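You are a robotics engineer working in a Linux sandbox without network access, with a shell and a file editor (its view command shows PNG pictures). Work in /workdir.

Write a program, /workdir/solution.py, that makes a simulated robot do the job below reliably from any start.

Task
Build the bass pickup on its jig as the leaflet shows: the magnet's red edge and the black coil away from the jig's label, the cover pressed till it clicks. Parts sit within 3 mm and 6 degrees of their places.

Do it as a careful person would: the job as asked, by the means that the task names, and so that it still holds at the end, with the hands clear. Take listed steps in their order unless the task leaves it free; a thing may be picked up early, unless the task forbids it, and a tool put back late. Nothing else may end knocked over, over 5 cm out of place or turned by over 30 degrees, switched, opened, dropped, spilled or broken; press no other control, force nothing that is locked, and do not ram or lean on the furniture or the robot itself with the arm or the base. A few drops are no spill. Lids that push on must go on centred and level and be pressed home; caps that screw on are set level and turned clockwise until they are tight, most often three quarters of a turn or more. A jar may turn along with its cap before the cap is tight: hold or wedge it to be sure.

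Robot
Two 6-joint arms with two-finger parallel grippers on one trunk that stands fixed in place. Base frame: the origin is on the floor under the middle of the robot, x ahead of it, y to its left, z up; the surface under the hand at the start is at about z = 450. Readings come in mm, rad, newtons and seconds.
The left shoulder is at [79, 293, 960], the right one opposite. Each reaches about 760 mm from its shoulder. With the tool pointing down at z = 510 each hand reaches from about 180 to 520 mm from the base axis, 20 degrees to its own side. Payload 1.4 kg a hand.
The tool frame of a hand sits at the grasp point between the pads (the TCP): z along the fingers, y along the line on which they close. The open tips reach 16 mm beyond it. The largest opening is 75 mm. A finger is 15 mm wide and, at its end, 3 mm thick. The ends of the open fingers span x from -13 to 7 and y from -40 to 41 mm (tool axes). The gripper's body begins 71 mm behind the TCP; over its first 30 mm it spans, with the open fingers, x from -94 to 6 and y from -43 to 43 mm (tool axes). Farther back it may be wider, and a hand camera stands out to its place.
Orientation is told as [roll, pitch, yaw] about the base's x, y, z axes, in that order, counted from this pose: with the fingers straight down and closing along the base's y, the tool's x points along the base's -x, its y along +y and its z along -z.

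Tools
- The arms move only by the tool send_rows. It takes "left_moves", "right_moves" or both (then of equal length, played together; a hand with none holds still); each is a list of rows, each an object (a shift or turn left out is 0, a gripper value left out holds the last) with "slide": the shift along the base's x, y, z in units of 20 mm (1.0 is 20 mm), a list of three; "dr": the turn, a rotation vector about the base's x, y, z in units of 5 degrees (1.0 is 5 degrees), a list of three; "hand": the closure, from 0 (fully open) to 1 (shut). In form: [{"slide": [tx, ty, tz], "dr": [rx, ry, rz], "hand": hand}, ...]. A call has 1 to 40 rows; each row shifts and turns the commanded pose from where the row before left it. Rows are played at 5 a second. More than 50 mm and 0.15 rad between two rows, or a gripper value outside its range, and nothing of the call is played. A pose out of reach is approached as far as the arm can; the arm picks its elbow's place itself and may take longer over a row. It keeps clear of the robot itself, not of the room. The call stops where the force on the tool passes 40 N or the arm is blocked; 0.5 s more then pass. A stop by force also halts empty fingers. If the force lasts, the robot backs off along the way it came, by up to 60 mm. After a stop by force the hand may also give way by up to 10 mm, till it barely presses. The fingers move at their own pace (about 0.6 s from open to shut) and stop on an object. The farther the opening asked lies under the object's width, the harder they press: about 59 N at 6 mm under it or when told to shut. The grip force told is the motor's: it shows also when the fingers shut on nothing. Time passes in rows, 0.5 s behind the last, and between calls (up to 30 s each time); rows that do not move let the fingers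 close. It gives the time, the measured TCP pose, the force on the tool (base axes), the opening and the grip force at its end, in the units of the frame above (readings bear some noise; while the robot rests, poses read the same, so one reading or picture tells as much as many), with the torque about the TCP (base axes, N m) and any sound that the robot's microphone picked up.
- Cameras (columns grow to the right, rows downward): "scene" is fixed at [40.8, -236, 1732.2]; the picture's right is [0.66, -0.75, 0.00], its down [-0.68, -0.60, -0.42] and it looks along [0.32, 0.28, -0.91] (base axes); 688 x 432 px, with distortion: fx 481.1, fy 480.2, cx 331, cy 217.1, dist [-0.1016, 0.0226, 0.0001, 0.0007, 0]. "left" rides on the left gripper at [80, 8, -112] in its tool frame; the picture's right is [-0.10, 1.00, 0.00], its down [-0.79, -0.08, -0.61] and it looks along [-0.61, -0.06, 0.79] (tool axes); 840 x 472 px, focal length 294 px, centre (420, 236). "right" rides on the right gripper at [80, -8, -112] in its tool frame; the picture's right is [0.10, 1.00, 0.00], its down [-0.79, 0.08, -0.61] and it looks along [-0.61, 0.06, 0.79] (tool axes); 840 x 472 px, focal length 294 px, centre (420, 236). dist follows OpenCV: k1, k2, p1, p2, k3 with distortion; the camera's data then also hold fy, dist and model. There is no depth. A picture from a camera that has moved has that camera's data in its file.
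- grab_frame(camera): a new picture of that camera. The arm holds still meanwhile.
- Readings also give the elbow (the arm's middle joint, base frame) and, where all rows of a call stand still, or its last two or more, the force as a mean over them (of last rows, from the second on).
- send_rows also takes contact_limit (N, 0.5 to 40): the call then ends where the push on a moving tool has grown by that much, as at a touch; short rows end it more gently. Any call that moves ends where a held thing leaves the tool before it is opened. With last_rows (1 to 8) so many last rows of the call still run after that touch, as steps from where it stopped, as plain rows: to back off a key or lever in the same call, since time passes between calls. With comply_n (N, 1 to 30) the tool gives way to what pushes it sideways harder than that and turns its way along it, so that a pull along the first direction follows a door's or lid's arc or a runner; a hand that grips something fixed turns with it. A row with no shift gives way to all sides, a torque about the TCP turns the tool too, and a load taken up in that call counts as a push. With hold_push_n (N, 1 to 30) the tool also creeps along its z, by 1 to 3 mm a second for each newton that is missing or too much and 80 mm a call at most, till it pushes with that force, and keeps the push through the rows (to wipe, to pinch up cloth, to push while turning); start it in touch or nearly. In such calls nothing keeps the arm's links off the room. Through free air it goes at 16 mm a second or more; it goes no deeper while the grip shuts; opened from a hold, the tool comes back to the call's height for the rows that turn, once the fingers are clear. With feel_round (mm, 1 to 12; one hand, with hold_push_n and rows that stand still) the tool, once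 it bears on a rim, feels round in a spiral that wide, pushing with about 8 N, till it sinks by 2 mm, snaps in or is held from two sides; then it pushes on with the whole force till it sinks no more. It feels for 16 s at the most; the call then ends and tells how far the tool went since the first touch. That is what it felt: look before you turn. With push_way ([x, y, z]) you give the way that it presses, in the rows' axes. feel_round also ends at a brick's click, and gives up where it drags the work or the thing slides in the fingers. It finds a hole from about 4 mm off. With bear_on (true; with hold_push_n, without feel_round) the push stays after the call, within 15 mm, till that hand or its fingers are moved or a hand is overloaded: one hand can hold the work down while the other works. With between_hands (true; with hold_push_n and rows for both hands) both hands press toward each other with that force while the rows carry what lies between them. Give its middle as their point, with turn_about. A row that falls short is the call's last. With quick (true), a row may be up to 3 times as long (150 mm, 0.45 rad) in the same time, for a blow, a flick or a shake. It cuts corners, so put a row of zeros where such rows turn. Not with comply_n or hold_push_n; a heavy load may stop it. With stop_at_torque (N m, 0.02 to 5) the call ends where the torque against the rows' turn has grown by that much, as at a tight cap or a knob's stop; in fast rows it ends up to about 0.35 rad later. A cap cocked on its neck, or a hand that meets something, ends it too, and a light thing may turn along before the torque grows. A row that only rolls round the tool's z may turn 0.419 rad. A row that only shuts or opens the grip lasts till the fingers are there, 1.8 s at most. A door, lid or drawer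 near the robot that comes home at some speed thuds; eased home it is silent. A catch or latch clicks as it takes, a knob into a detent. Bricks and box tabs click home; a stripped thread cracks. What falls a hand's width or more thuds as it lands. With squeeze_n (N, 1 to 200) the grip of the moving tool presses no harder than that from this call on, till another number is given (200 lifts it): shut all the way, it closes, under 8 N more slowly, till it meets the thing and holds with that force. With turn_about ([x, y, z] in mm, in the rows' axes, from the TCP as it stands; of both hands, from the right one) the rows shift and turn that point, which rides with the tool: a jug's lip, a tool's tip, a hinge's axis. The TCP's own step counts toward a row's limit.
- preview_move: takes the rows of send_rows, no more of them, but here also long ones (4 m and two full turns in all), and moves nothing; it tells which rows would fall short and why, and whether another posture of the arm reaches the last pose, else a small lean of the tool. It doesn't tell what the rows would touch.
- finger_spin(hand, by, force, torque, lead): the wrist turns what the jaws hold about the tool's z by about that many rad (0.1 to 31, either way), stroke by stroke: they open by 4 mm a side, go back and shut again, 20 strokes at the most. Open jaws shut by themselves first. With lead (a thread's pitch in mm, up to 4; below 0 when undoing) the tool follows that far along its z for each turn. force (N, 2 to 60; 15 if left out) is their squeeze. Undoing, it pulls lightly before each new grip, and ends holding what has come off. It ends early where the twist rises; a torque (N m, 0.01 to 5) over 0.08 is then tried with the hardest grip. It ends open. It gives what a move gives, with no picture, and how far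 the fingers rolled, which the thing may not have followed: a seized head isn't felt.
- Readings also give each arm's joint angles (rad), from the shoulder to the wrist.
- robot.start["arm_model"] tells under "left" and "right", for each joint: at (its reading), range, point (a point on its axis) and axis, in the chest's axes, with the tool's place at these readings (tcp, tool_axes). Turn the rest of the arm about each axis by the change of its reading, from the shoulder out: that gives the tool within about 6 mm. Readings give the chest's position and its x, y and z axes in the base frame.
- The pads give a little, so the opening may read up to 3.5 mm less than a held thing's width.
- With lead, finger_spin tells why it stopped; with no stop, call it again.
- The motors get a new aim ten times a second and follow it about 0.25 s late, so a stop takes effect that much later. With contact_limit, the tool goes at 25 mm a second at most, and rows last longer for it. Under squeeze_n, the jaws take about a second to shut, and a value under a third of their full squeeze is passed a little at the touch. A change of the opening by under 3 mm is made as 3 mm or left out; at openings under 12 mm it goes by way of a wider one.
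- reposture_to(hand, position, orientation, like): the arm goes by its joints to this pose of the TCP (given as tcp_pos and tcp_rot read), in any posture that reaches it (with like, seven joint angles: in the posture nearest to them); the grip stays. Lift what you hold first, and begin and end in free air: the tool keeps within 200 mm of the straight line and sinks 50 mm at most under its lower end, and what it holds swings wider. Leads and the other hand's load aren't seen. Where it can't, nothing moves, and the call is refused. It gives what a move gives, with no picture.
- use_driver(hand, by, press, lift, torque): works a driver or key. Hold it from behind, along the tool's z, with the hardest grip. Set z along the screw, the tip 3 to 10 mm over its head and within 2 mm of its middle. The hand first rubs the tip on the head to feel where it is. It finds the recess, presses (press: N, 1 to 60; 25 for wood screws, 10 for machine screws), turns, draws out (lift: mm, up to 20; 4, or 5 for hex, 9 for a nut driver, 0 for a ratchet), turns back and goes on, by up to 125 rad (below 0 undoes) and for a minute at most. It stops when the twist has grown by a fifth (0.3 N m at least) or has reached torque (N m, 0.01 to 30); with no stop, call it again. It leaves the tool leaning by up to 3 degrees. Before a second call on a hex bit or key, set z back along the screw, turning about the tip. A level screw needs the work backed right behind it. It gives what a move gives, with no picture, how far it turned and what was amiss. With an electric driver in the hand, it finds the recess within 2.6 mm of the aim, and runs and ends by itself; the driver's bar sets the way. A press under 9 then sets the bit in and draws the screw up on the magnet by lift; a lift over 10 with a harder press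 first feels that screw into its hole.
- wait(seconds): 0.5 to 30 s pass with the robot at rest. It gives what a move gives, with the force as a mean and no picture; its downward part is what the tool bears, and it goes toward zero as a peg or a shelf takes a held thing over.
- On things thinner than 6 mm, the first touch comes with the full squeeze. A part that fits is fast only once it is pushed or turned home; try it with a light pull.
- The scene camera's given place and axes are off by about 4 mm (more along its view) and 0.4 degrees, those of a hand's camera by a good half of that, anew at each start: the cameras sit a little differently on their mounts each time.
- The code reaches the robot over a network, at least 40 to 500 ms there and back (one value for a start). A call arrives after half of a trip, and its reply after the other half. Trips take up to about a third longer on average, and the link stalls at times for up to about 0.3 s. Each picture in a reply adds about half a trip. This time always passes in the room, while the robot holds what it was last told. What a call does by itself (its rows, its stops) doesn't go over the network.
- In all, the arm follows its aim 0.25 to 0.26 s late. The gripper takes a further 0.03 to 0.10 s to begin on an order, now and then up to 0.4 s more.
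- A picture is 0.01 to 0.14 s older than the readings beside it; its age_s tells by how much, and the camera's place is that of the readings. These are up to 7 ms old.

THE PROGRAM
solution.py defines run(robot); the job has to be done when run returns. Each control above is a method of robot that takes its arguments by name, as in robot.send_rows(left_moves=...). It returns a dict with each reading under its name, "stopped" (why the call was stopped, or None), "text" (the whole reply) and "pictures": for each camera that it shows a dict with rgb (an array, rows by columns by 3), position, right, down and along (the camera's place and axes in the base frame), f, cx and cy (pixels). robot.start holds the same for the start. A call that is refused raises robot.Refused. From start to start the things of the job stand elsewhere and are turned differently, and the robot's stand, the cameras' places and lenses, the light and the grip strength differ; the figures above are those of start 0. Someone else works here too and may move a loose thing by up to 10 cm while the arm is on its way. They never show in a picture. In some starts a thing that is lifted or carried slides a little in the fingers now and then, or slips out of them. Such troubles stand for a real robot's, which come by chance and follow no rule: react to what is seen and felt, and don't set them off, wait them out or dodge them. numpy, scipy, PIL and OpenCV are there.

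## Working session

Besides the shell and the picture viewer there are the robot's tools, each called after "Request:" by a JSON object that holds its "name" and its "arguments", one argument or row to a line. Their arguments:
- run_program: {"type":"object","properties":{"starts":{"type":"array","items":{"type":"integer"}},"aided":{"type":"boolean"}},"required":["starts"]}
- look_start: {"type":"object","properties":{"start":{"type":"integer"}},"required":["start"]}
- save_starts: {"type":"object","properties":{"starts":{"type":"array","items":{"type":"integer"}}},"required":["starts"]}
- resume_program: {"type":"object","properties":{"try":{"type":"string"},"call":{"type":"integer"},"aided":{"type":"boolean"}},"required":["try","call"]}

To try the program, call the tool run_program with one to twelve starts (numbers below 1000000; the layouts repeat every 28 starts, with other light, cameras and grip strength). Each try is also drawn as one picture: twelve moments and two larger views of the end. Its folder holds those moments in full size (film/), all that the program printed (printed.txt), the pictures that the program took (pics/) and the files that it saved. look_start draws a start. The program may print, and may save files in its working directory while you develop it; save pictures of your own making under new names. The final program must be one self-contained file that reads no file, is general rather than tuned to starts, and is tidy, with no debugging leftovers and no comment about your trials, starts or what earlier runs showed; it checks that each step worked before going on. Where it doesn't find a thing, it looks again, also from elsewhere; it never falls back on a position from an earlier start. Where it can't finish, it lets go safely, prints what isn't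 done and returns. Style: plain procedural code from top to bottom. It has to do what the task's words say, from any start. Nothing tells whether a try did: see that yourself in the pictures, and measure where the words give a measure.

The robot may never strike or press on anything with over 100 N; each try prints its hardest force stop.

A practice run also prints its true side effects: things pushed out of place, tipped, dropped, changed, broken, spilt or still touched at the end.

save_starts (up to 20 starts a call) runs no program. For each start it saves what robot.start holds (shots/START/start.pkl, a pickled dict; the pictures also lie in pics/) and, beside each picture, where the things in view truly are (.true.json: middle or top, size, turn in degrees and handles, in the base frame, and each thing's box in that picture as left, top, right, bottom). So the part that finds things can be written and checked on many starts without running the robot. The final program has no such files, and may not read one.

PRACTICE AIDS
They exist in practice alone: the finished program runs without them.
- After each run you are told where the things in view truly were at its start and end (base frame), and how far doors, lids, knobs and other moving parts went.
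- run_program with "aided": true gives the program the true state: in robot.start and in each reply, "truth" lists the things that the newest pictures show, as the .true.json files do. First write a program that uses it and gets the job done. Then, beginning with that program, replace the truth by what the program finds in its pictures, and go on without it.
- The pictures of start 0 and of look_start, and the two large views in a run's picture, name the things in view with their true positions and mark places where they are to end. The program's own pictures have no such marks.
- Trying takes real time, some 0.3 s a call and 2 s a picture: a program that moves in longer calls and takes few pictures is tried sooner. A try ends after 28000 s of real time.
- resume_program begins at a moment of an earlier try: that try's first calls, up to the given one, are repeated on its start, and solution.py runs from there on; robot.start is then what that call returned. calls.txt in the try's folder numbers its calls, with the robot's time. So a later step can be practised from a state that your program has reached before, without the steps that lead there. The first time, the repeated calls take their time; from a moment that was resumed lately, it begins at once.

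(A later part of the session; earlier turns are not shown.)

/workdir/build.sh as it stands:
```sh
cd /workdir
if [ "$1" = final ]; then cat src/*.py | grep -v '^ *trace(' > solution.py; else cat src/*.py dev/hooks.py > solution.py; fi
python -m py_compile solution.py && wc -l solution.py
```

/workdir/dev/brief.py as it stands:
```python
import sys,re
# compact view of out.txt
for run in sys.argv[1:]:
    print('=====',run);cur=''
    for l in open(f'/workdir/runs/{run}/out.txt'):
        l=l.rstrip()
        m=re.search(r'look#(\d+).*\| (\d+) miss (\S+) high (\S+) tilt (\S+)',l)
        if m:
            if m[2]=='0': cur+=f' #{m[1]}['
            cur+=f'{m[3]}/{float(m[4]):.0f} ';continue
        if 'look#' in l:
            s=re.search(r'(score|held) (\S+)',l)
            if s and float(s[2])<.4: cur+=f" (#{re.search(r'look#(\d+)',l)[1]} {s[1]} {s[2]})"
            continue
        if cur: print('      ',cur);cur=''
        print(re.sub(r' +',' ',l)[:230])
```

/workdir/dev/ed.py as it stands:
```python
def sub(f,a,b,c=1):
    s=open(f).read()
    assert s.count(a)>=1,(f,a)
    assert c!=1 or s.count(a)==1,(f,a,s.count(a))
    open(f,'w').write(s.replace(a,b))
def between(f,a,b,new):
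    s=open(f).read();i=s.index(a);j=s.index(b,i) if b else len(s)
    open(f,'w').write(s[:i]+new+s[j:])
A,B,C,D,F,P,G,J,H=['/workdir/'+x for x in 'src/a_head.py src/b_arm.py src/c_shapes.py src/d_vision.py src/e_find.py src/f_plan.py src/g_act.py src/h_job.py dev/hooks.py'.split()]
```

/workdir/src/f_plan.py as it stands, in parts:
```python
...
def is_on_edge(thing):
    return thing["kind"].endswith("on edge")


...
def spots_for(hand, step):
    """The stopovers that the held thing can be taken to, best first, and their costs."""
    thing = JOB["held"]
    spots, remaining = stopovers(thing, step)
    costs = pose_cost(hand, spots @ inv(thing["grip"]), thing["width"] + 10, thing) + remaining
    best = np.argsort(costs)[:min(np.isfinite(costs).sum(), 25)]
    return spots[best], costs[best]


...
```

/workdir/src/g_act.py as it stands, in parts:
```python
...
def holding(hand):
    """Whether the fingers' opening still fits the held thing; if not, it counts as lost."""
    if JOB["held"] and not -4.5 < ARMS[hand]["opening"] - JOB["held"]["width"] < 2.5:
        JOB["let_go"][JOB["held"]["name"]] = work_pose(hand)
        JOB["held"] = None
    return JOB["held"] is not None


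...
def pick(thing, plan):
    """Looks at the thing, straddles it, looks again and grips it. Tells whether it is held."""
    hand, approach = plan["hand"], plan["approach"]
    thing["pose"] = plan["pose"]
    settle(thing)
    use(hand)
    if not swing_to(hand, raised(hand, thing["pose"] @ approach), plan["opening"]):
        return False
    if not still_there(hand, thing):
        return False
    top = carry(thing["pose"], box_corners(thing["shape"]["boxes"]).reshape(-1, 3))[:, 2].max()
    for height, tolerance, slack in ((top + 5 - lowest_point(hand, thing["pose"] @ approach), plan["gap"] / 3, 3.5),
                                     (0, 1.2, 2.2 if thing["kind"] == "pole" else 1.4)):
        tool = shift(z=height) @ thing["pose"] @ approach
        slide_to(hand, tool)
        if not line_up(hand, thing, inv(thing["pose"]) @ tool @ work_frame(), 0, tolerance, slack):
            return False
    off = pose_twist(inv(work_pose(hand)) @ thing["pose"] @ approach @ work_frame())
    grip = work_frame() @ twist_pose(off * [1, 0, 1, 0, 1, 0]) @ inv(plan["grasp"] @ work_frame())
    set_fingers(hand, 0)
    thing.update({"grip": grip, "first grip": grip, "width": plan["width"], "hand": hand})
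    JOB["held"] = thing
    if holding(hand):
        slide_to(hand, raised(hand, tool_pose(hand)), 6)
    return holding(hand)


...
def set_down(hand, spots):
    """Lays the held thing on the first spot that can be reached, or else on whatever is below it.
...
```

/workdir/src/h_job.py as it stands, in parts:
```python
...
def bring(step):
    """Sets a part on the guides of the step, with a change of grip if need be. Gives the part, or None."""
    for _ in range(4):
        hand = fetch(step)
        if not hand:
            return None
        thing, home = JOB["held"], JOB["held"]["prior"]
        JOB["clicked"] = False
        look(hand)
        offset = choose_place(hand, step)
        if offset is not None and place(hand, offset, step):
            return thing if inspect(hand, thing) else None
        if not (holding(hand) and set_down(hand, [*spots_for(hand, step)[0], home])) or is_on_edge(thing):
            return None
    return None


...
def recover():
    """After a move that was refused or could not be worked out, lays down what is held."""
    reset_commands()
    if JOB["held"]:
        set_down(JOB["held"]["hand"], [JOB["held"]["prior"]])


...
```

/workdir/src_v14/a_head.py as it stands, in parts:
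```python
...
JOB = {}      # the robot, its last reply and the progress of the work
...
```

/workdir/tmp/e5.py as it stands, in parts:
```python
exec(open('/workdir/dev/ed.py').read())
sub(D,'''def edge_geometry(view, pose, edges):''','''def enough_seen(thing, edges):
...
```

View /workdir/tmp/a.png

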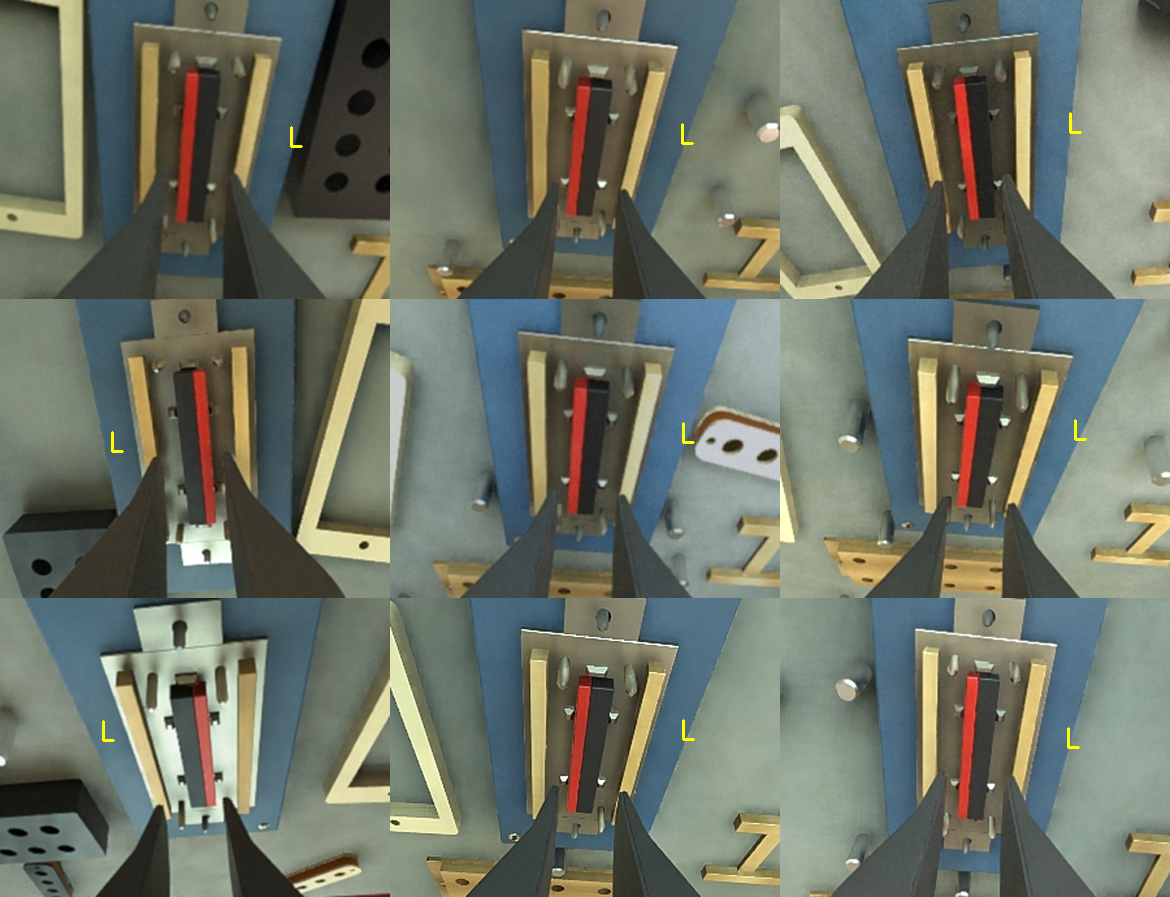

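```bash
cd /workdir && python - <<'E'
exec(open('/workdir/dev/ed.py').read())
sub(G,'''    thing.update({"grip": grip, "first grip": grip, "width": plan["width"], "hand": hand})''','''    thing.update({"grip": grip, "first grip": grip, "width": plan["width"], "hand": hand, "home": thing["pose"]})''')
sub(J,'''        thing, home = JOB["held"], JOB["held"]["prior"]
''','''        thing = JOB["held"]
''')
sub(J,'''        if not (holding(hand) and set_down(hand, [*spots_for(hand, step)[0], home])) or is_on_edge(thing):
            return None
''','''        if not (holding(hand) and set_down(hand, [*spots_for(hand, step)[0], thing["home"]])) or is_on_edge(thing):
            return None
''')
sub(J,'[JOB["held"]["prior"]]','[JOB["held"]["home"]]')
E
sh build.sh; free -m | head -2
```

```text
2042 solution.py
               total        used        free      shared  buff/cache   available
Mem:            3984         359        3432          13         438        3625
```

Request:
{"name": "run_program", "arguments": {
  "starts": [32,34,35,37,38,41,45,46,49,26]
}}

```text
start 32: the program ran to its end; ended at 1382 s after 727 calls; force stops 0; side effects: none; picture: runs/032_start32/film.png
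truly, at the start (base frame, mm): base plate middle [295.0, 233.0, 754.0], turned 34.0 degrees; bar magnet middle [384.0, -147.0, 744.0], turned 159.0 degrees; black coil middle [568.0, -103.0, 746.0], turned -102.0 degrees; cream coil middle [473.0, -94.0, 746.0], turned -123.0 degrees; pole piece middle [410.0, 346.0, 752.0], turned 93.0 degrees; pole piece middle [345.0, 18.0, 752.0], turned -78.0 degrees; pole piece middle [598.0, 295.0, 752.0], turned 35.0 degrees; pole piece middle [467.0, 298.0, 752.0], turned 145.0 degrees; pole piece middle [297.0, 37.0, 752.0], turned 16.0 degrees; pole piece middle [361.0, -32.0, 752.0], turned 125.0 degrees; pole piece middle [350.0, 151.0, 752.0], turned -12.0 degrees; pole piece middle [459.0, 344.0, 752.0], turned -25.0 degrees; mounting ring middle [537.0, 90.0, 745.0], turned 127.0 degrees; pickup cover middle [246.0, -57.0, 751.0], turned -78.0 degrees; pointer knob middle [362.0, 427.0, 749.0], turned -70.0 degrees; pointer knob middle [428.0, 427.0, 749.0], turned -125.0 degrees
truly, at the end (base frame, mm): black coil middle [434.0, 65.0, 772.0], turned -90.0 degrees; cream coil middle [410.0, 65.0, 772.0], turned -90.0 degrees; pole piece middle [434.0, 94.0, 771.0], turned -118.0 degrees; pole piece middle [411.0, 93.0, 771.0], turned -72.0 degrees; pole piece middle [410.0, 74.0, 771.0], turned 14.0 degrees; pole piece middle [435.0, 55.0, 771.0], turned 109.0 degrees; pole piece middle [434.0, 75.0, 771.0], turned -149.0 degrees; pole piece middle [410.0, 55.0, 771.0], turned 135.0 degrees; pole piece middle [410.0, 36.0, 771.0], turned -42.0 degrees; pole piece middle [434.0, 37.0, 771.0], turned 110.0 degrees; mounting ring middle [423.0, 65.0, 764.0], turned 90.0 degrees; pickup cover middle [422.0,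 65.0, 770.0], turned -90.0 degrees; pointer knob middle [362.0, 427.0, 749.0], turned -70.0 degrees; valve shield middle [398.0, 500.0, 769.0], turned -90.0 degrees; pointer knob middle [428.0, 427.0, 749.0], turned -125.0 degrees; valve shield middle [464.0, 500.0, 769.0], turned -90.0 degrees
real 2100 cpu 174 MB 304 seated 14 surveys 3 misses 0 lost 0

start 34: the program ran to its end; ended at 1355 s after 755 calls; force stops 0; side effects: none; picture: runs/032_start34/film.png
truly, at the start (base frame, mm): base plate middle [280.0, 78.0, 757.0], turned -63.0 degrees; bar magnet middle [282.0, -234.0, 744.0], turned -177.0 degrees; black coil middle [508.0, -232.0, 746.0], turned -149.0 degrees; cream coil middle [546.0, -95.0, 746.0], turned -175.0 degrees; pole piece middle [368.0, -132.0, 752.0], turned -139.0 degrees; pole piece middle [626.0, 119.0, 752.0], turned -89.0 degrees; pole piece middle [273.0, -18.0, 752.0], turned 115.0 degrees; pole piece middle [406.0, 258.0, 752.0], turned 6.0 degrees; pole piece middle [422.0, -170.0, 752.0], turned -127.0 degrees; pole piece middle [594.0, 200.0, 752.0], turned -49.0 degrees; pole piece middle [409.0, -126.0, 752.0], turned 17.0 degrees; pole piece middle [563.0, -139.0, 752.0], turned 11.0 degrees; mounting ring middle [570.0, 3.0, 745.0], turned 147.0 degrees; pickup cover middle [266.0, -105.0, 751.0], turned -95.0 degrees; pointer knob middle [362.0, 327.0, 749.0], turned -70.0 degrees; pointer knob middle [428.0, 327.0, 749.0], turned -125.0 degrees
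truly, at the end (base frame, mm): base plate middle [422.0, -35.0, 765.0], turned -90.0 degrees; black coil middle [434.0, -35.0, 772.0], turned -90.0 degrees; cream coil middle [410.0, -35.0, 772.0], turned -90.0 degrees; pole piece middle [410.0, -63.0, 771.0], turned 87.0 degrees; pole piece middle [410.0, -7.0, 771.0], turned -106.0 degrees; pole piece middle [435.0, -7.0, 771.0], turned 85.0 degrees; pole piece middle [435.0, -45.0, 771.0], turned 162.0 degrees; pole piece middle [410.0, -45.0, 771.0], turned 75.0 degrees; pole piece middle [411.0, -26.0, 771.0], turned 135.0 degrees; pole piece middle [434.0, -64.0, 771.0], turned -119.0 degrees; pole piece middle [435.0, -26.0, 771.0], turned 44.0 degrees; mounting ring middle [422.0, -36.0, 764.0], turned 90.0 degrees; pickup cover middle [422.0, -35.0, 770.0], turned -90.0 degrees; fuse cap middle [333.0, 400.0, 753.0], turned -90.0 degrees; pilot lens middle [273.0, 400.0, 750.0], turned -90.0 degrees; valve shield middle [398.0, 400.0, 769.0], turned -90.0 degrees
real 2175 cpu 156 MB 314 seated 14 surveys 2 misses 0 lost 0

start 35: the program ran to its end; ended at 1615 s after 854 calls; force stops 0; side effects: none; picture: runs/032_start35/film.png
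truly, at the start (base frame, mm): base plate middle [367.0, -36.0, 755.0], turned -41.0 degrees; bar magnet middle [312.0, -5.0, 744.0], turned 127.0 degrees; black coil middle [545.0, -158.0, 746.0], turned -120.0 degrees; cream coil middle [630.0, -163.0, 746.0], turned -102.0 degrees; pole piece middle [450.0, 108.0, 752.0], turned 167.0 degrees; pole piece middle [278.0, 107.0, 752.0], turned -8.0 degrees; pole piece middle [528.0, -23.0, 752.0], turned -62.0 degrees; pole piece middle [404.0, 104.0, 752.0], turned -98.0 degrees; pole piece middle [475.0, -146.0, 752.0], turned 163.0 degrees; pole piece middle [353.0, 195.0, 752.0], turned -93.0 degrees; pole piece middle [617.0, -89.0, 752.0], turned 83.0 degrees; pole piece middle [541.0, 108.0, 752.0], turned 59.0 degrees; mounting ring middle [590.0, 15.0, 745.0], turned -90.0 degrees; pickup cover middle [356.0, -154.0, 751.0], turned 10.0 degrees; pointer knob middle [412.0, 376.0, 749.0], turned -70.0 degrees; pointer knob middle [478.0, 377.0, 749.0], turned -125.0 degrees
truly, at the end (base frame, mm): pole piece middle [485.0, 6.0, 771.0], turned -26.0 degrees; pole piece middle [485.0, 25.0, 771.0], turned 24.0 degrees; pole piece middle [462.0, -13.0, 771.0], turned -15.0 degrees; pole piece middle [462.0, 44.0, 771.0], turned 68.0 degrees; pole piece middle [462.0, 25.0, 771.0], turned -31.0 degrees; pole piece middle [462.0, 6.0, 771.0], turned -91.0 degrees; pole piece middle [485.0, 44.0, 771.0], turned 104.0 degrees; pole piece middle [485.0, -14.0, 771.0], turned 44.0 degrees; mounting ring middle [473.0, 15.0, 764.0], turned -90.0 degrees; pickup cover middle [474.0, 15.0, 770.0], turned 90.0 degrees; pilot lens middle [323.0, 450.0, 750.0], turned -90.0 degrees; fuse cap middle [383.0, 450.0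, 753.0], turned -90.0 degrees; valve shield middle [448.0, 450.0, 769.0], turned -90.0 degrees; pointer knob middle [412.0, 376.0, 749.0], turned -70.0 degrees; pointer knob middle [478.0, 377.0, 749.0], turned -125.0 degrees; valve shield middle [514.0, 450.0, 769.0], turned -90.0 degrees
real 2617 cpu 208 MB 356 seated 14 surveys 2 misses 5 lost 0

start 37: the program ran to its end; ended at 1568 s after 742 calls; force stops 0; side effects: none; picture: runs/032_start37/film.png
truly, at the start (base frame, mm): base plate middle [352.0, 79.0, 757.0], turned -45.0 degrees; bar magnet middle [371.0, -53.0, 744.0], turned -108.0 degrees; black coil middle [563.0, -220.0, 746.0], turned -123.0 degrees; cream coil middle [464.0, -272.0, 746.0], turned 28.0 degrees; pole piece middle [548.0, -104.0, 752.0], turned 141.0 degrees; pole piece middle [293.0, -67.0, 752.0], turned 143.0 degrees; pole piece middle [381.0, 194.0, 752.0], turned -63.0 degrees; pole piece middle [453.0, 258.0, 752.0], turned -4.0 degrees; pole piece middle [390.0, -185.0, 752.0], turned -163.0 degrees; pole piece middle [482.0, -137.0, 752.0], turned 177.0 degrees; pole piece middle [632.0, -78.0, 752.0], turned -111.0 degrees; pole piece middle [442.0, -156.0, 752.0], turned 43.0 degrees; mounting ring middle [597.0, 23.0, 745.0], turned 122.0 degrees; pickup cover middle [309.0, -225.0, 751.0], turned 100.0 degrees; pointer knob middle [412.0, 326.0, 749.0], turned -70.0 degrees; pointer knob middle [478.0, 327.0, 749.0], turned -125.0 degrees
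truly, at the end (base frame, mm): base plate middle [472.0, -35.0, 765.0], turned 90.0 degrees; black coil middle [484.0, -35.0, 772.0], turned -90.0 degrees; cream coil middle [461.0, -35.0, 772.0], turned 90.0 degrees; pole piece middle [484.0, -64.0, 771.0], turned -68.0 degrees; pole piece middle [484.0, -26.0, 771.0], turned 98.0 degrees; pole piece middle [460.0, -26.0, 771.0], turned -105.0 degrees; pole piece middle [460.0, -6.0, 771.0], turned -64.0 degrees; pole piece middle [485.0, -44.0, 771.0], turned 15.0 degrees; pole piece middle [461.0, -45.0, 771.0], turned 178.0 degrees; pole piece middle [484.0, -7.0, 771.0], turned 103.0 degrees; pole piece middle [461.0, -63.0, 771.0], turned 45.0 degrees; mounting ring middle [597.0, 23.0, 745.0], turned 122.0 degrees; pickup cover middle [309.0, -225.0, 751.0], turned 100.0 degrees; pilot lens middle [323.0, 400.0, 750.0], turned -90.0 degrees; pointer knob middle [412.0, 326.0, 749.0], turned -70.0 degrees; fuse cap middle [383.0, 400.0, 753.0], turned -90.0 degrees
real 2233 cpu 197 MB 308 seated 12 surveys 4 misses 0 lost 0  JOB['setbacks']>3: raise SystemExit('capped')
                                                         ^^^^^^^^^^^^^^^^^^^^^^^^^^
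SystemExit: capped

start 38: the program ran to its end; ended at 1211 s after 697 calls; force stops 0; side effects: none; picture: runs/032_start38/film.png
truly, at the start (base frame, mm): base plate middle [331.0, 112.0, 756.0], turned 32.0 degrees; bar magnet middle [386.0, 54.0, 744.0], turned 53.0 degrees; black coil middle [533.0, -155.0, 746.0], turned 49.0 degrees; cream coil middle [370.0, -52.0, 746.0], turned 175.0 degrees; pole piece middle [351.0, 258.0, 752.0], turned -36.0 degrees; pole piece middle [637.0, 200.0, 752.0], turned 51.0 degrees; pole piece middle [420.0, 321.0, 752.0], turned -23.0 degrees; pole piece middle [671.0, 200.0, 752.0], turned 71.0 degrees; pole piece middle [319.0, 289.0, 752.0], turned -55.0 degrees; pole piece middle [261.0, 19.0, 752.0], turned -60.0 degrees; pole piece middle [604.0, -65.0, 752.0], turned 174.0 degrees; pole piece middle [572.0, -43.0, 752.0], turned -114.0 degrees; mounting ring middle [617.0, 80.0, 745.0], turned 57.0 degrees; pickup cover middle [349.0, -137.0, 751.0], turned -155.0 degrees; pointer knob middle [412.0, 427.0, 749.0], turned -70.0 degrees; pointer knob middle [478.0, 428.0, 749.0], turned -125.0 degrees
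truly, at the end (base frame, mm): base plate middle [474.0, 66.0, 765.0], turned -90.0 degrees; black coil middle [486.0, 66.0, 772.0], turned 90.0 degrees; cream coil middle [462.0, 66.0, 772.0], turned 90.0 degrees; pole piece middle [462.0, 37.0, 771.0], turned -36.0 degrees; pole piece middle [486.0, 75.0, 771.0], turned 8.0 degrees; pole piece middle [461.0, 56.0, 771.0], turned 113.0 degrees; pole piece middle [485.0, 56.0, 771.0], turned 140.0 degrees; pole piece middle [462.0, 75.0, 771.0], turned -116.0 degrees; pole piece middle [461.0, 94.0, 771.0], turned 148.0 degrees; pole piece middle [485.0, 94.0, 771.0], turned -169.0 degrees; pole piece middle [485.0, 38.0, 771.0], turned -105.0 degrees; mounting ring middle [473.0, 66.0, 764.0], turned 90.0 degrees; pickup cover middle [474.0, 66.0, 770.0], turned -90.0 degrees; pilot lens middle [323.0, 500.0, 750.0], turned -90.0 degrees; fuse cap middle [383.0, 500.0, 753.0], turned -90.0 degrees; pointer knob middle [412.0, 427.0, 749.0], turned -70.0 degrees
real 2015 cpu 136 MB 346 seated 14 surveys 1 misses 1 lost 0

start 41: the program ran to its end; ended at 1869 s after 938 calls; force stops 0; side effects: none; picture: runs/032_start41/film.png
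truly, at the start (base frame, mm): base plate middle [371.0, -51.0, 749.0], turned -47.0 degrees; bar magnet middle [313.0, -175.0, 744.0], turned 71.0 degrees; black coil middle [507.0, -185.0, 746.0], turned 171.0 degrees; cream coil middle [389.0, -219.0, 746.0], turned -44.0 degrees; pole piece middle [294.0, 57.0, 752.0], turned 98.0 degrees; pole piece middle [344.0, 145.0, 752.0], turned 104.0 degrees; pole piece middle [592.0, -79.0, 752.0], turned -22.0 degrees; pole piece middle [343.0, 225.0, 752.0], turned -30.0 degrees; pole piece middle [673.0, 57.0, 752.0], turned -37.0 degrees; pole piece middle [392.0, 53.0, 752.0], turned 129.0 degrees; pole piece middle [344.0, 188.0, 752.0], turned 60.0 degrees; pole piece middle [511.0, -131.0, 752.0], turned -122.0 degrees; mounting ring middle [568.0, 14.0, 745.0], turned -88.0 degrees; pickup cover middle [627.0, -157.0, 751.0], turned -166.0 degrees; pointer knob middle [412.0, 326.0, 749.0], turned -70.0 degrees; pointer knob middle [478.0, 327.0, 749.0], turned -125.0 degrees
truly, at the end (base frame, mm): pole piece middle [485.0, -46.0, 771.0], turned 53.0 degrees; pole piece middle [461.0, -64.0, 771.0], turned -124.0 degrees; pole piece middle [485.0, -64.0, 771.0], turned -20.0 degrees; pole piece middle [461.0, -26.0, 771.0], turned 120.0 degrees; pole piece middle [485.0, -26.0, 771.0], turned 41.0 degrees; pole piece middle [485.0, -7.0, 771.0], turned -94.0 degrees; pole piece middle [461.0, -7.0, 771.0], turned 14.0 degrees; pole piece middle [461.0, -45.0, 771.0], turned 115.0 degrees; mounting ring middle [473.0, -35.0, 764.0], turned -90.0 degrees; pickup cover middle [473.0, -36.0, 770.0], turned -90.0 degrees; pilot lens middle [323.0, 400.0, 750.0], turned -90.0 degrees; fuse cap middle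 [383.0, 400.0, 753.0], turned -90.0 degrees; valve shield middle [448.0, 400.0, 769.0], turned -90.0 degrees; pointer knob middle [412.0, 326.0, 749.0], turned -70.0 degrees; valve shield middle [514.0, 400.0, 769.0], turned -90.0 degrees; pointer knob middle [478.0, 327.0, 749.0], turned -125.0 degrees
real 2893 cpu 242 MB 344 seated 14 surveys 2 misses 8 lost 0

start 45: the program ran to its end; ended at 1337 s after 641 calls; force stops 0; side effects: none; picture: runs/032_start45/film.png
truly, at the start (base frame, mm): base plate middle [302.0, 245.0, 749.0], turned 61.0 degrees; bar magnet middle [485.0, -172.0, 744.0], turned 84.0 degrees; black coil middle [267.0, -189.0, 746.0], turned 150.0 degrees; cream coil middle [373.0, -153.0, 746.0], turned -8.0 degrees; pole piece middle [345.0, 110.0, 752.0], turned 19.0 degrees; pole piece middle [250.0, 80.0, 752.0], turned 77.0 degrees; pole piece middle [512.0, -78.0, 752.0], turned -38.0 degrees; pole piece middle [602.0, 185.0, 752.0], turned 154.0 degrees; pole piece middle [252.0, -22.0, 752.0], turned 177.0 degrees; pole piece middle [542.0, -51.0, 752.0], turned 111.0 degrees; pole piece middle [388.0, 312.0, 752.0], turned -103.0 degrees; pole piece middle [459.0, 259.0, 752.0], turned 12.0 degrees; mounting ring middle [547.0, 19.0, 745.0], turned 8.0 degrees; pickup cover middle [327.0, -2.0, 751.0], turned -62.0 degrees; pointer knob middle [362.0, 377.0, 749.0], turned -70.0 degrees; pointer knob middle [428.0, 377.0, 749.0], turned -125.0 degrees
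truly, at the end (base frame, mm): pole piece middle [411.0, -14.0, 771.0], turned -165.0 degrees; pole piece middle [435.0, 5.0, 771.0], turned 106.0 degrees; pole piece middle [411.0, 24.0, 771.0], turned 131.0 degrees; pole piece middle [435.0, 43.0, 771.0], turned -84.0 degrees; pole piece middle [435.0, 24.0, 771.0], turned -155.0 degrees; pole piece middle [435.0, -14.0, 771.0], turned 140.0 degrees; pole piece middle [411.0, 5.0, 771.0], turned 36.0 degrees; pole piece middle [411.0, 43.0, 771.0], turned 165.0 degrees; mounting ring middle [423.0, 15.0, 764.0], turned -90.0 degrees; pickup cover middle [423.0, 14.0, 770.0], turned -90.0 degrees; valve shield middle [398.0, 450.0, 769.0], turned -90.0 degrees; valve shield middle [464.0, 450.0, 769.0], turned -90.0 degrees; pointer knob middle [494.0, 376.0, 749.0], turned -50.0 degrees; valve shield middle [530.0, 450.0, 769.0], turned -90.0 degrees; amplifier chassis middle [468.0, 675.0, 794.0], turned -90.0 degrees
real 2060 cpu 134 MB 317 seated 14 surveys 1 misses 0 lost 0

start 46: the program ran to its end; ended at 2242 s after 1313 calls; force stops 0; side effects: none; picture: runs/032_start46/film.png
truly, at the start (base frame, mm): base plate middle [339.0, 155.0, 749.0], turned 91.0 degrees; bar magnet middle [429.0, -294.0, 744.0], turned -145.0 degrees; black coil middle [552.0, -245.0, 746.0], turned 159.0 degrees; cream coil middle [349.0, -108.0, 746.0], turned 66.0 degrees; pole piece middle [609.0, -49.0, 752.0], turned -177.0 degrees; pole piece middle [280.0, -116.0, 752.0], turned 1.0 degrees; pole piece middle [582.0, -167.0, 752.0], turned 11.0 degrees; pole piece middle [567.0, 48.0, 752.0], turned -81.0 degrees; pole piece middle [630.0, -131.0, 752.0], turned -21.0 degrees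; pole piece middle [426.0, -212.0, 752.0], turned -169.0 degrees; pole piece middle [458.0, -233.0, 752.0], turned 128.0 degrees; pole piece middle [442.0, -175.0, 752.0], turned -23.0 degrees; mounting ring middle [542.0, -77.0, 745.0], turned -91.0 degrees; pickup cover middle [285.0, -250.0, 751.0], turned -47.0 degrees; pointer knob middle [362.0, 277.0, 749.0], turned -70.0 degrees; pointer knob middle [428.0, 277.0, 749.0], turned -125.0 degrees
truly, at the end (base frame, mm): base plate middle [422.0, -85.0, 765.0], turned 90.0 degrees; black coil middle [434.0, -85.0, 772.0], turned 90.0 degrees; cream coil middle [411.0, -85.0, 772.0], turned 90.0 degrees; pole piece middle [434.0, -75.0, 771.0], turned -133.0 degrees; pole piece middle [434.0, -94.0, 771.0], turned 2.0 degrees; pole piece middle [434.0, -113.0, 771.0], turned 41.0 degrees; pole piece middle [434.0, -56.0, 771.0], turned 45.0 degrees; pole piece middle [411.0, -94.0, 771.0], turned 7.0 degrees; pole piece middle [410.0, -56.0, 771.0], turned -159.0 degrees; pole piece middle [410.0, -75.0, 771.0], turned 133.0 degrees; pole piece middle [411.0, -114.0, 771.0], turned -4.0 degrees; mounting ring middle [423.0, -85.0, 764.0], turned -90.0 degrees; pickup cover middle [422.0, -85.0, 770.0], turned -90.0 degrees; pilot lens middle [273.0, 350.0, 750.0], turned -90.0 degrees; fuse cap middle [333.0, 350.0, 753.0], turned -90.0 degrees; valve shield middle [398.0, 350.0, 769.0], turned -90.0 degrees
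real 3399 cpu 303 MB 308 seated 14 surveys 5 misses 11 lost 0

start 49: the program ran to its end; ended at 1355 s after 766 calls; force stops 0; side effects: none; picture: runs/032_start49/film.png
truly, at the start (base frame, mm): base plate middle [277.0, 21.0, 749.0], turned -90.0 degrees; bar magnet middle [441.0, -160.0, 744.0], turned -109.0 degrees; black coil middle [585.0, -187.0, 746.0], turned 157.0 degrees; cream coil middle [499.0, -197.0, 746.0], turned -88.0 degrees; pole piece middle [641.0, -91.0, 752.0], turned 154.0 degrees; pole piece middle [357.0, 72.0, 749.0], turned 4.0 degrees; pole piece middle [467.0, 220.0, 752.0], turned 38.0 degrees; pole piece middle [598.0, 37.0, 752.0], turned 46.0 degrees; pole piece middle [517.0, 206.0, 752.0], turned 172.0 degrees; pole piece middle [341.0, -63.0, 752.0], turned 180.0 degrees; pole piece middle [394.0, 275.0, 752.0], turned -156.0 degrees; pole piece middle [388.0, 53.0, 752.0], turned -139.0 degrees; mounting ring middle [563.0, -58.0, 745.0], turned -89.0 degrees; pickup cover middle [346.0, -152.0, 751.0], turned -168.0 degrees; pointer knob middle [412.0, 326.0, 749.0], turned -70.0 degrees; pointer knob middle [478.0, 327.0, 749.0], turned -125.0 degrees
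truly, at the end (base frame, mm): base plate middle [472.0, -35.0, 765.0], turned -90.0 degrees; bar magnet middle [472.0, -35.0, 762.0], turned -90.0 degrees; black coil middle [484.0, -35.0, 772.0], turned -90.0 degrees; cream coil middle [460.0, -35.0, 772.0], turned -90.0 degrees; pole piece middle [484.0, -25.0, 771.0], turned 167.0 degrees; pole piece middle [323.0, -28.0, 745.0], turned -8.0 degrees; pole piece middle [460.0, -44.0, 771.0], turned -9.0 degrees; pole piece middle [484.0, -6.0, 771.0], turned 45.0 degrees; pole piece middle [484.0, -44.0, 771.0], turned 154.0 degrees; pole piece middle [484.0, -63.0, 771.0], turned 150.0 degrees; pole piece middle [460.0, -26.0, 771.0], turned 142.0 degrees; pole piece middle [460.0, -6.0, 771.0], turned -160.0 degrees; mounting ring middle [472.0, -36.0, 764.0], turned -90.0 degrees; pickup cover middle [472.0, -35.0, 770.0], turned -90.0 degrees; pilot lens middle [323.0, 400.0, 750.0], turned -90.0 degrees; fuse cap middle [383.0, 400.0, 753.0], turned -90.0 degrees
real 2196 cpu 206 MB 303 seated 14 surveys 2 misses 0 lost 0

start 26: the program ran to its end; ended at 1264 s after 722 calls; force stops 0; side effects: none; picture: runs/032_start26/film.png
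truly, at the start (base frame, mm): base plate middle [530.0, 300.0, 749.0], turned 8.0 degrees; bar magnet middle [318.0, -202.0, 744.0], turned 33.0 degrees; black coil middle [627.0, -181.0, 746.0], turned -36.0 degrees; cream coil middle [494.0, -155.0, 746.0], turned -97.0 degrees; pole piece middle [446.0, -154.0, 752.0], turned 109.0 degrees; pole piece middle [490.0, 241.0, 752.0], turned -72.0 degrees; pole piece middle [421.0, 21.0, 752.0], turned -120.0 degrees; pole piece middle [643.0, -46.0, 752.0], turned 53.0 degrees; pole piece middle [371.0, 41.0, 752.0], turned -140.0 degrees; pole piece middle [610.0, 181.0, 752.0], turned 171.0 degrees; pole piece middle [627.0, 156.0, 752.0], turned 1.0 degrees; pole piece middle [553.0, -186.0, 752.0], turned -14.0 degrees; mounting ring middle [576.0, 34.0, 745.0], turned -88.0 degrees; pickup cover middle [325.0, -96.0, 751.0], turned -154.0 degrees; pointer knob middle [412.0, 376.0, 749.0], turned -70.0 degrees; pilot lens middle [323.0, 450.0, 750.0], turned -90.0 degrees
truly, at the end (base frame, mm): pole piece middle [461.0, -13.0, 771.0], turned -56.0 degrees; pole piece middle [461.0, 6.0, 771.0], turned 107.0 degrees; pole piece middle [484.0, 25.0, 771.0], turned -165.0 degrees; pole piece middle [484.0, 43.0, 771.0], turned -126.0 degrees; pole piece middle [461.0, 43.0, 771.0], turned 39.0 degrees; pole piece middle [461.0, 24.0, 771.0], turned 141.0 degrees; pole piece middle [485.0, -13.0, 771.0], turned -15.0 degrees; pole piece middle [485.0, 6.0, 771.0], turned 151.0 degrees; mounting ring middle [473.0, 15.0, 764.0], turned -90.0 degrees; pickup cover middle [472.0, 15.0, 770.0], turned 90.0 degrees; pilot lens middle [323.0, 450.0, 750.0], turned -90.0 degrees; fuse cap middle [383.0, 450.0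, 753.0], turned -90.0 degrees; valve shield middle [448.0, 450.0, 769.0], turned -90.0 degrees; pointer knob middle [412.0, 376.0, 749.0], turned -70.0 degrees; pointer knob middle [478.0, 377.0, 749.0], turned -125.0 degrees; valve shield middle [514.0, 450.0, 769.0], turned -90.0 degrees
real 2053 cpu 167 MB 287 seated 14 surveys 1 misses 0 lost 0
```

```bash
cd /workdir && ls && python dev/brief.py 032_start37 | tail -60
```

```text
__pycache__
build.sh
dev
pics
runs
shots
solution.py
src
src_v14
start0
tmp
        #139[0.6/1  #140[1.4/0 2.4/0 1.2/1 
 877 pick True open 8.00 off [-0.3 0. 0.7 0. -0. 0. ]
 877 to ('cream coil', True, '(460,-23) yaw-149 lean-11')
        #145[0.4/2 
 900 dip True 7.27 [-1.75 2.68 -8.65] [-0.7, 1.5, -0.2]
        (#146 held 0.00)
 903 enter True [-1. 0.4 11.3 0.1 0.4 0.3] [0.2, -1.3, -0.1]
 909 place True
 909 SEATED pole in hole 2 of the cream coil True [-0. 0. -0.1 0.1 -0.1 -0. ]
 921 PLAN pole 7 right 1.15 (486,-136) yaw-75 lean-10 tip [ 0. 0. 15.] skew 0.00 open 28
        (#148 score 0.26) #149[1.7/1  #150[1.7/1 0.3/1 
 945 pick True open 8.00 off [-0.2 0. 1.4 0. 0.1 0. ]
 945 to ('cream coil', True, '(464,-44) yaw-74 lean-10')
        #154[1.1/-1 0.5/-1 
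 966 dip True 4.78 [-2.62 -1.15 -6.24] [-2.9, -1.1, -0.8]
        (#156 held 0.00)
 969 enter True [-0.3 0.4 11.3 0.2 -0. -0.1] [-1.4, -2.1, -0.9]
 974 place True
 974 SEATED pole in hole 3 of the cream coil True [-0. -0. 0.3 -0.2 0.3 -0. ]
 974 PLAN pole 8 right 1.03 (446,-155) yaw-75 lean-10 tip [ 0. 0. 15.] skew 0.00 open 28
        (#158 score 0.39) #159[2.2/0  #160[1.3/0 0.7/1 
 997 pick True open 8.00 off [ 0.3 0. 0.8 0. -0. 0. ]
 997 to ('cream coil', True, '(464,-63) yaw-74 lean-11')
        #164[2.2/2 0.2/2 
 1020 dip True 7.06 [-3.91 -0.5 -8.69] [-0.1, -0.1, -1.1]
        (#166 held 0.00)
 1023 enter True [-0.7 0.5 9.6 0.3 0. 0.1] [-2.2, -0.6, -0.2]
 1029 place True
 1029 SEATED pole in hole 4 of the cream coil True [-0.1 -0. -0.1 -0. -0. -0. ]
 1029 PLAN cover right 2.06 (312,-215) yaw100 lean5 tip [-10. 0. 7.] skew 0.00 open 74
 1040 pick False open 73.80 off
 1182 SURVEY#196 True rest:0.77 cover:0.50 ring:0.84
 1182 built plate:0.84 magnet:0.00 coil:0.70 coil:0.72 pole:0.49 pole:0.48 pole:0.51 pole:0.53 pole:0.51 pole:0.53 pole:0.56 pole:0.60
 1182 PLAN cover right 2.10 (312,-215) yaw100 lean5 tip [-10. 0. 7.] skew 0.00 open 74
 1211 pick False open 73.80 off
 1351 SURVEY#225 True rest:0.77 cover:0.50 ring:0.85
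 1351 built plate:0.81 magnet:0.00 coil:0.72 coil:0.73 pole:0.48 pole:0.50 pole:0.47 pole:0.55 pole:0.58 pole:0.55 pole:0.54 pole:0.61
 1351 PLAN cover right 2.13 (312,-215) yaw100 lean5 tip [-10. 0. 7.] skew 0.00 open 74
 1380 pick False open 74.40 off
 1522 SURVEY#254 True rest:0.77 cover:0.46 ring:0.83
 1522 built plate:0.78 magnet:0.00 coil:0.74 coil:0.74 pole:0.52 pole:0.50 pole:0.53 pole:0.56 pole:0.53 pole:0.50 pole:0.60 pole:0.59
 1522 PLAN cover right 2.53 (312,-217) yaw100 lean15 tip [-10. 0. 8.] skew 0.00 open 68
 1556 pick False open 68.20 off
Traceback (most recent call last):
 File "solution.py", line 2039, in run
 try: _run(robot)
 ~~~~^^^^^^^
 File "solution.py", line 1955, in run
 known = (known or find_everything(survey())) and build_in(steps_left()[0])
 ~~~~~~^^
 File "solution.py", line 1584, in survey
 views.append(take_view(hand))
 ~~~~~~~~~^^^^^^
 File "solution.py", line 1573, in take_view
 return make_view(hand, reply["pictures"][hand])
 File "solution.py", line 1991, in make_view
 if JOB['reply']['time_s']>3000 or JOB['setbacks']>3: raise SystemExit('capped')
 ^^^^^^^^^^^^^^^^^^^^^^^^^^
SystemExit: capped
```

```bash
cd /workdir && cat src/h_job.py
```

```text
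# ---------------------------------------------------------------- the job

def parts_for(step):
    return loose_poles() if step["kind"] == "pole" else [THINGS[step["name"]]] if step["name"] in THINGS else []


def nearest_place(thing, step):
    """The pose that completes the step and is nearest to the thing's, and the twist from there to the thing."""
    places = THINGS[step["on"]]["pose"] @ places_for(step)
    place = min(places, key=lambda place: norm(pose_twist(inv(place) @ thing["pose"])[3:]))
    return place, pose_twist(inv(place) @ thing["pose"])


def on_guides(thing, step):
    off = nearest_place(thing, step)[1]
    return norm(off[:2]) < 3 and off[2] < step["entry"] + 2 and norm(off[3:]) < rad(15)


def seated(thing, step):
    """Whether the thing is seen to lie in its place; if so, it is noted as built in."""
    off = nearest_place(thing, step)[1]
    if norm(off[:2]) > 2 or off[2] > (3.5 if step["kind"] == "pole" else 2.2) or norm(off[3:5]) > rad(3):
        return False
    if step["kind"] == "cover" and not JOB["clicked"]:
        return False
    del THINGS[thing["name"]]
    settle(add_thing(step["name"], step["kind"], THINGS[step["on"]]["pose"] @ shift(*step["at"]), KNOWN))
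    THINGS[step["name"]]["loose"] = False
    return True


def inspect(hand, thing):
    """Looks how a thing lies on its guides. Tells whether it is there."""
    thing["freedom"] = ON_GUIDES
    there = still_there(hand, thing, 4)
    find_red_edge([JOB["view"]], thing)
    return there


def fetch(step):
    """Picks up a part for the step, first of all one that is stuck there. Gives the hand that holds it, or None."""
    for thing in sorted(parts_for(step), key=lambda thing: not on_guides(thing, step)):
        plan = choose_grasp(thing, step)
        if plan and pick(thing, plan):
            return plan["hand"]
        note_miss(thing)
        if plan:
            set_fingers(plan["hand"], plan["opening"])
            return None
    return None


def bring(step):
    """Sets a part on the guides of the step, with a change of grip if need be. Gives the part, or None."""
    for _ in range(4):
        hand = fetch(step)
        if not hand:
            return None
        thing = JOB["held"]
        JOB["clicked"] = False
        look(hand)
        offset = choose_place(hand, step)
        if offset is not None and place(hand, offset, step):
            return thing if inspect(hand, thing) else None
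        if not (holding(hand) and set_down(hand, [*spots_for(hand, step)[0], thing["home"]])) or is_on_edge(thing):
            return None
    return None


def build_in(step):
    """Tries to carry out a step. Tells whether it is done.

    A part that is found on its guides is pressed home, or, if that has just been tried, taken off and set anew.
    """
    there = [thing for thing in parts_for(step) if on_guides(thing, step)]
    if there and seated(there[0], step):
        return True
    thing = there[0] if there and step["kind"] in PUSHES and JOB["pressed"] is not step else bring(step)
    JOB["pressed"] = None
    for _ in range(3):
        if not thing or not on_guides(thing, step):
            return False
        if seated(thing, step):
            return True
        hand = step["kind"] in PUSHES and push_home(thing, PUSHES[step["kind"]])
        JOB["pressed"] = step
        if not (hand and inspect(hand, thing)):
            return False
    return seated(thing, step)


def recover():
    """After a move that was refused or could not be worked out, lays down what is held."""
    reset_commands()
    if JOB["held"]:
        set_down(JOB["held"]["hand"], [JOB["held"]["home"]])


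def run(robot):
    set_up(robot)
    for hand in SIDE:
        park(hand)
    known, fewest_left = False, len(STEPS)
    while steps_left() and JOB["setbacks"] < 7:
        try:
            known = (known or find_everything(survey())) and build_in(steps_left()[0])
        except (robot.Refused, ValueError) as error:
            print("Interrupted:", error)
            known = False
            recover()
        JOB["setbacks"] = 0 if len(steps_left()) < fewest_left else JOB["setbacks"] + 1
        fewest_left = min(fewest_left, len(steps_left()))
    for hand in SIDE:
        park(hand)
    if steps_left():
        print("Not done:", ", ".join(step["name"] for step in steps_left()))
```

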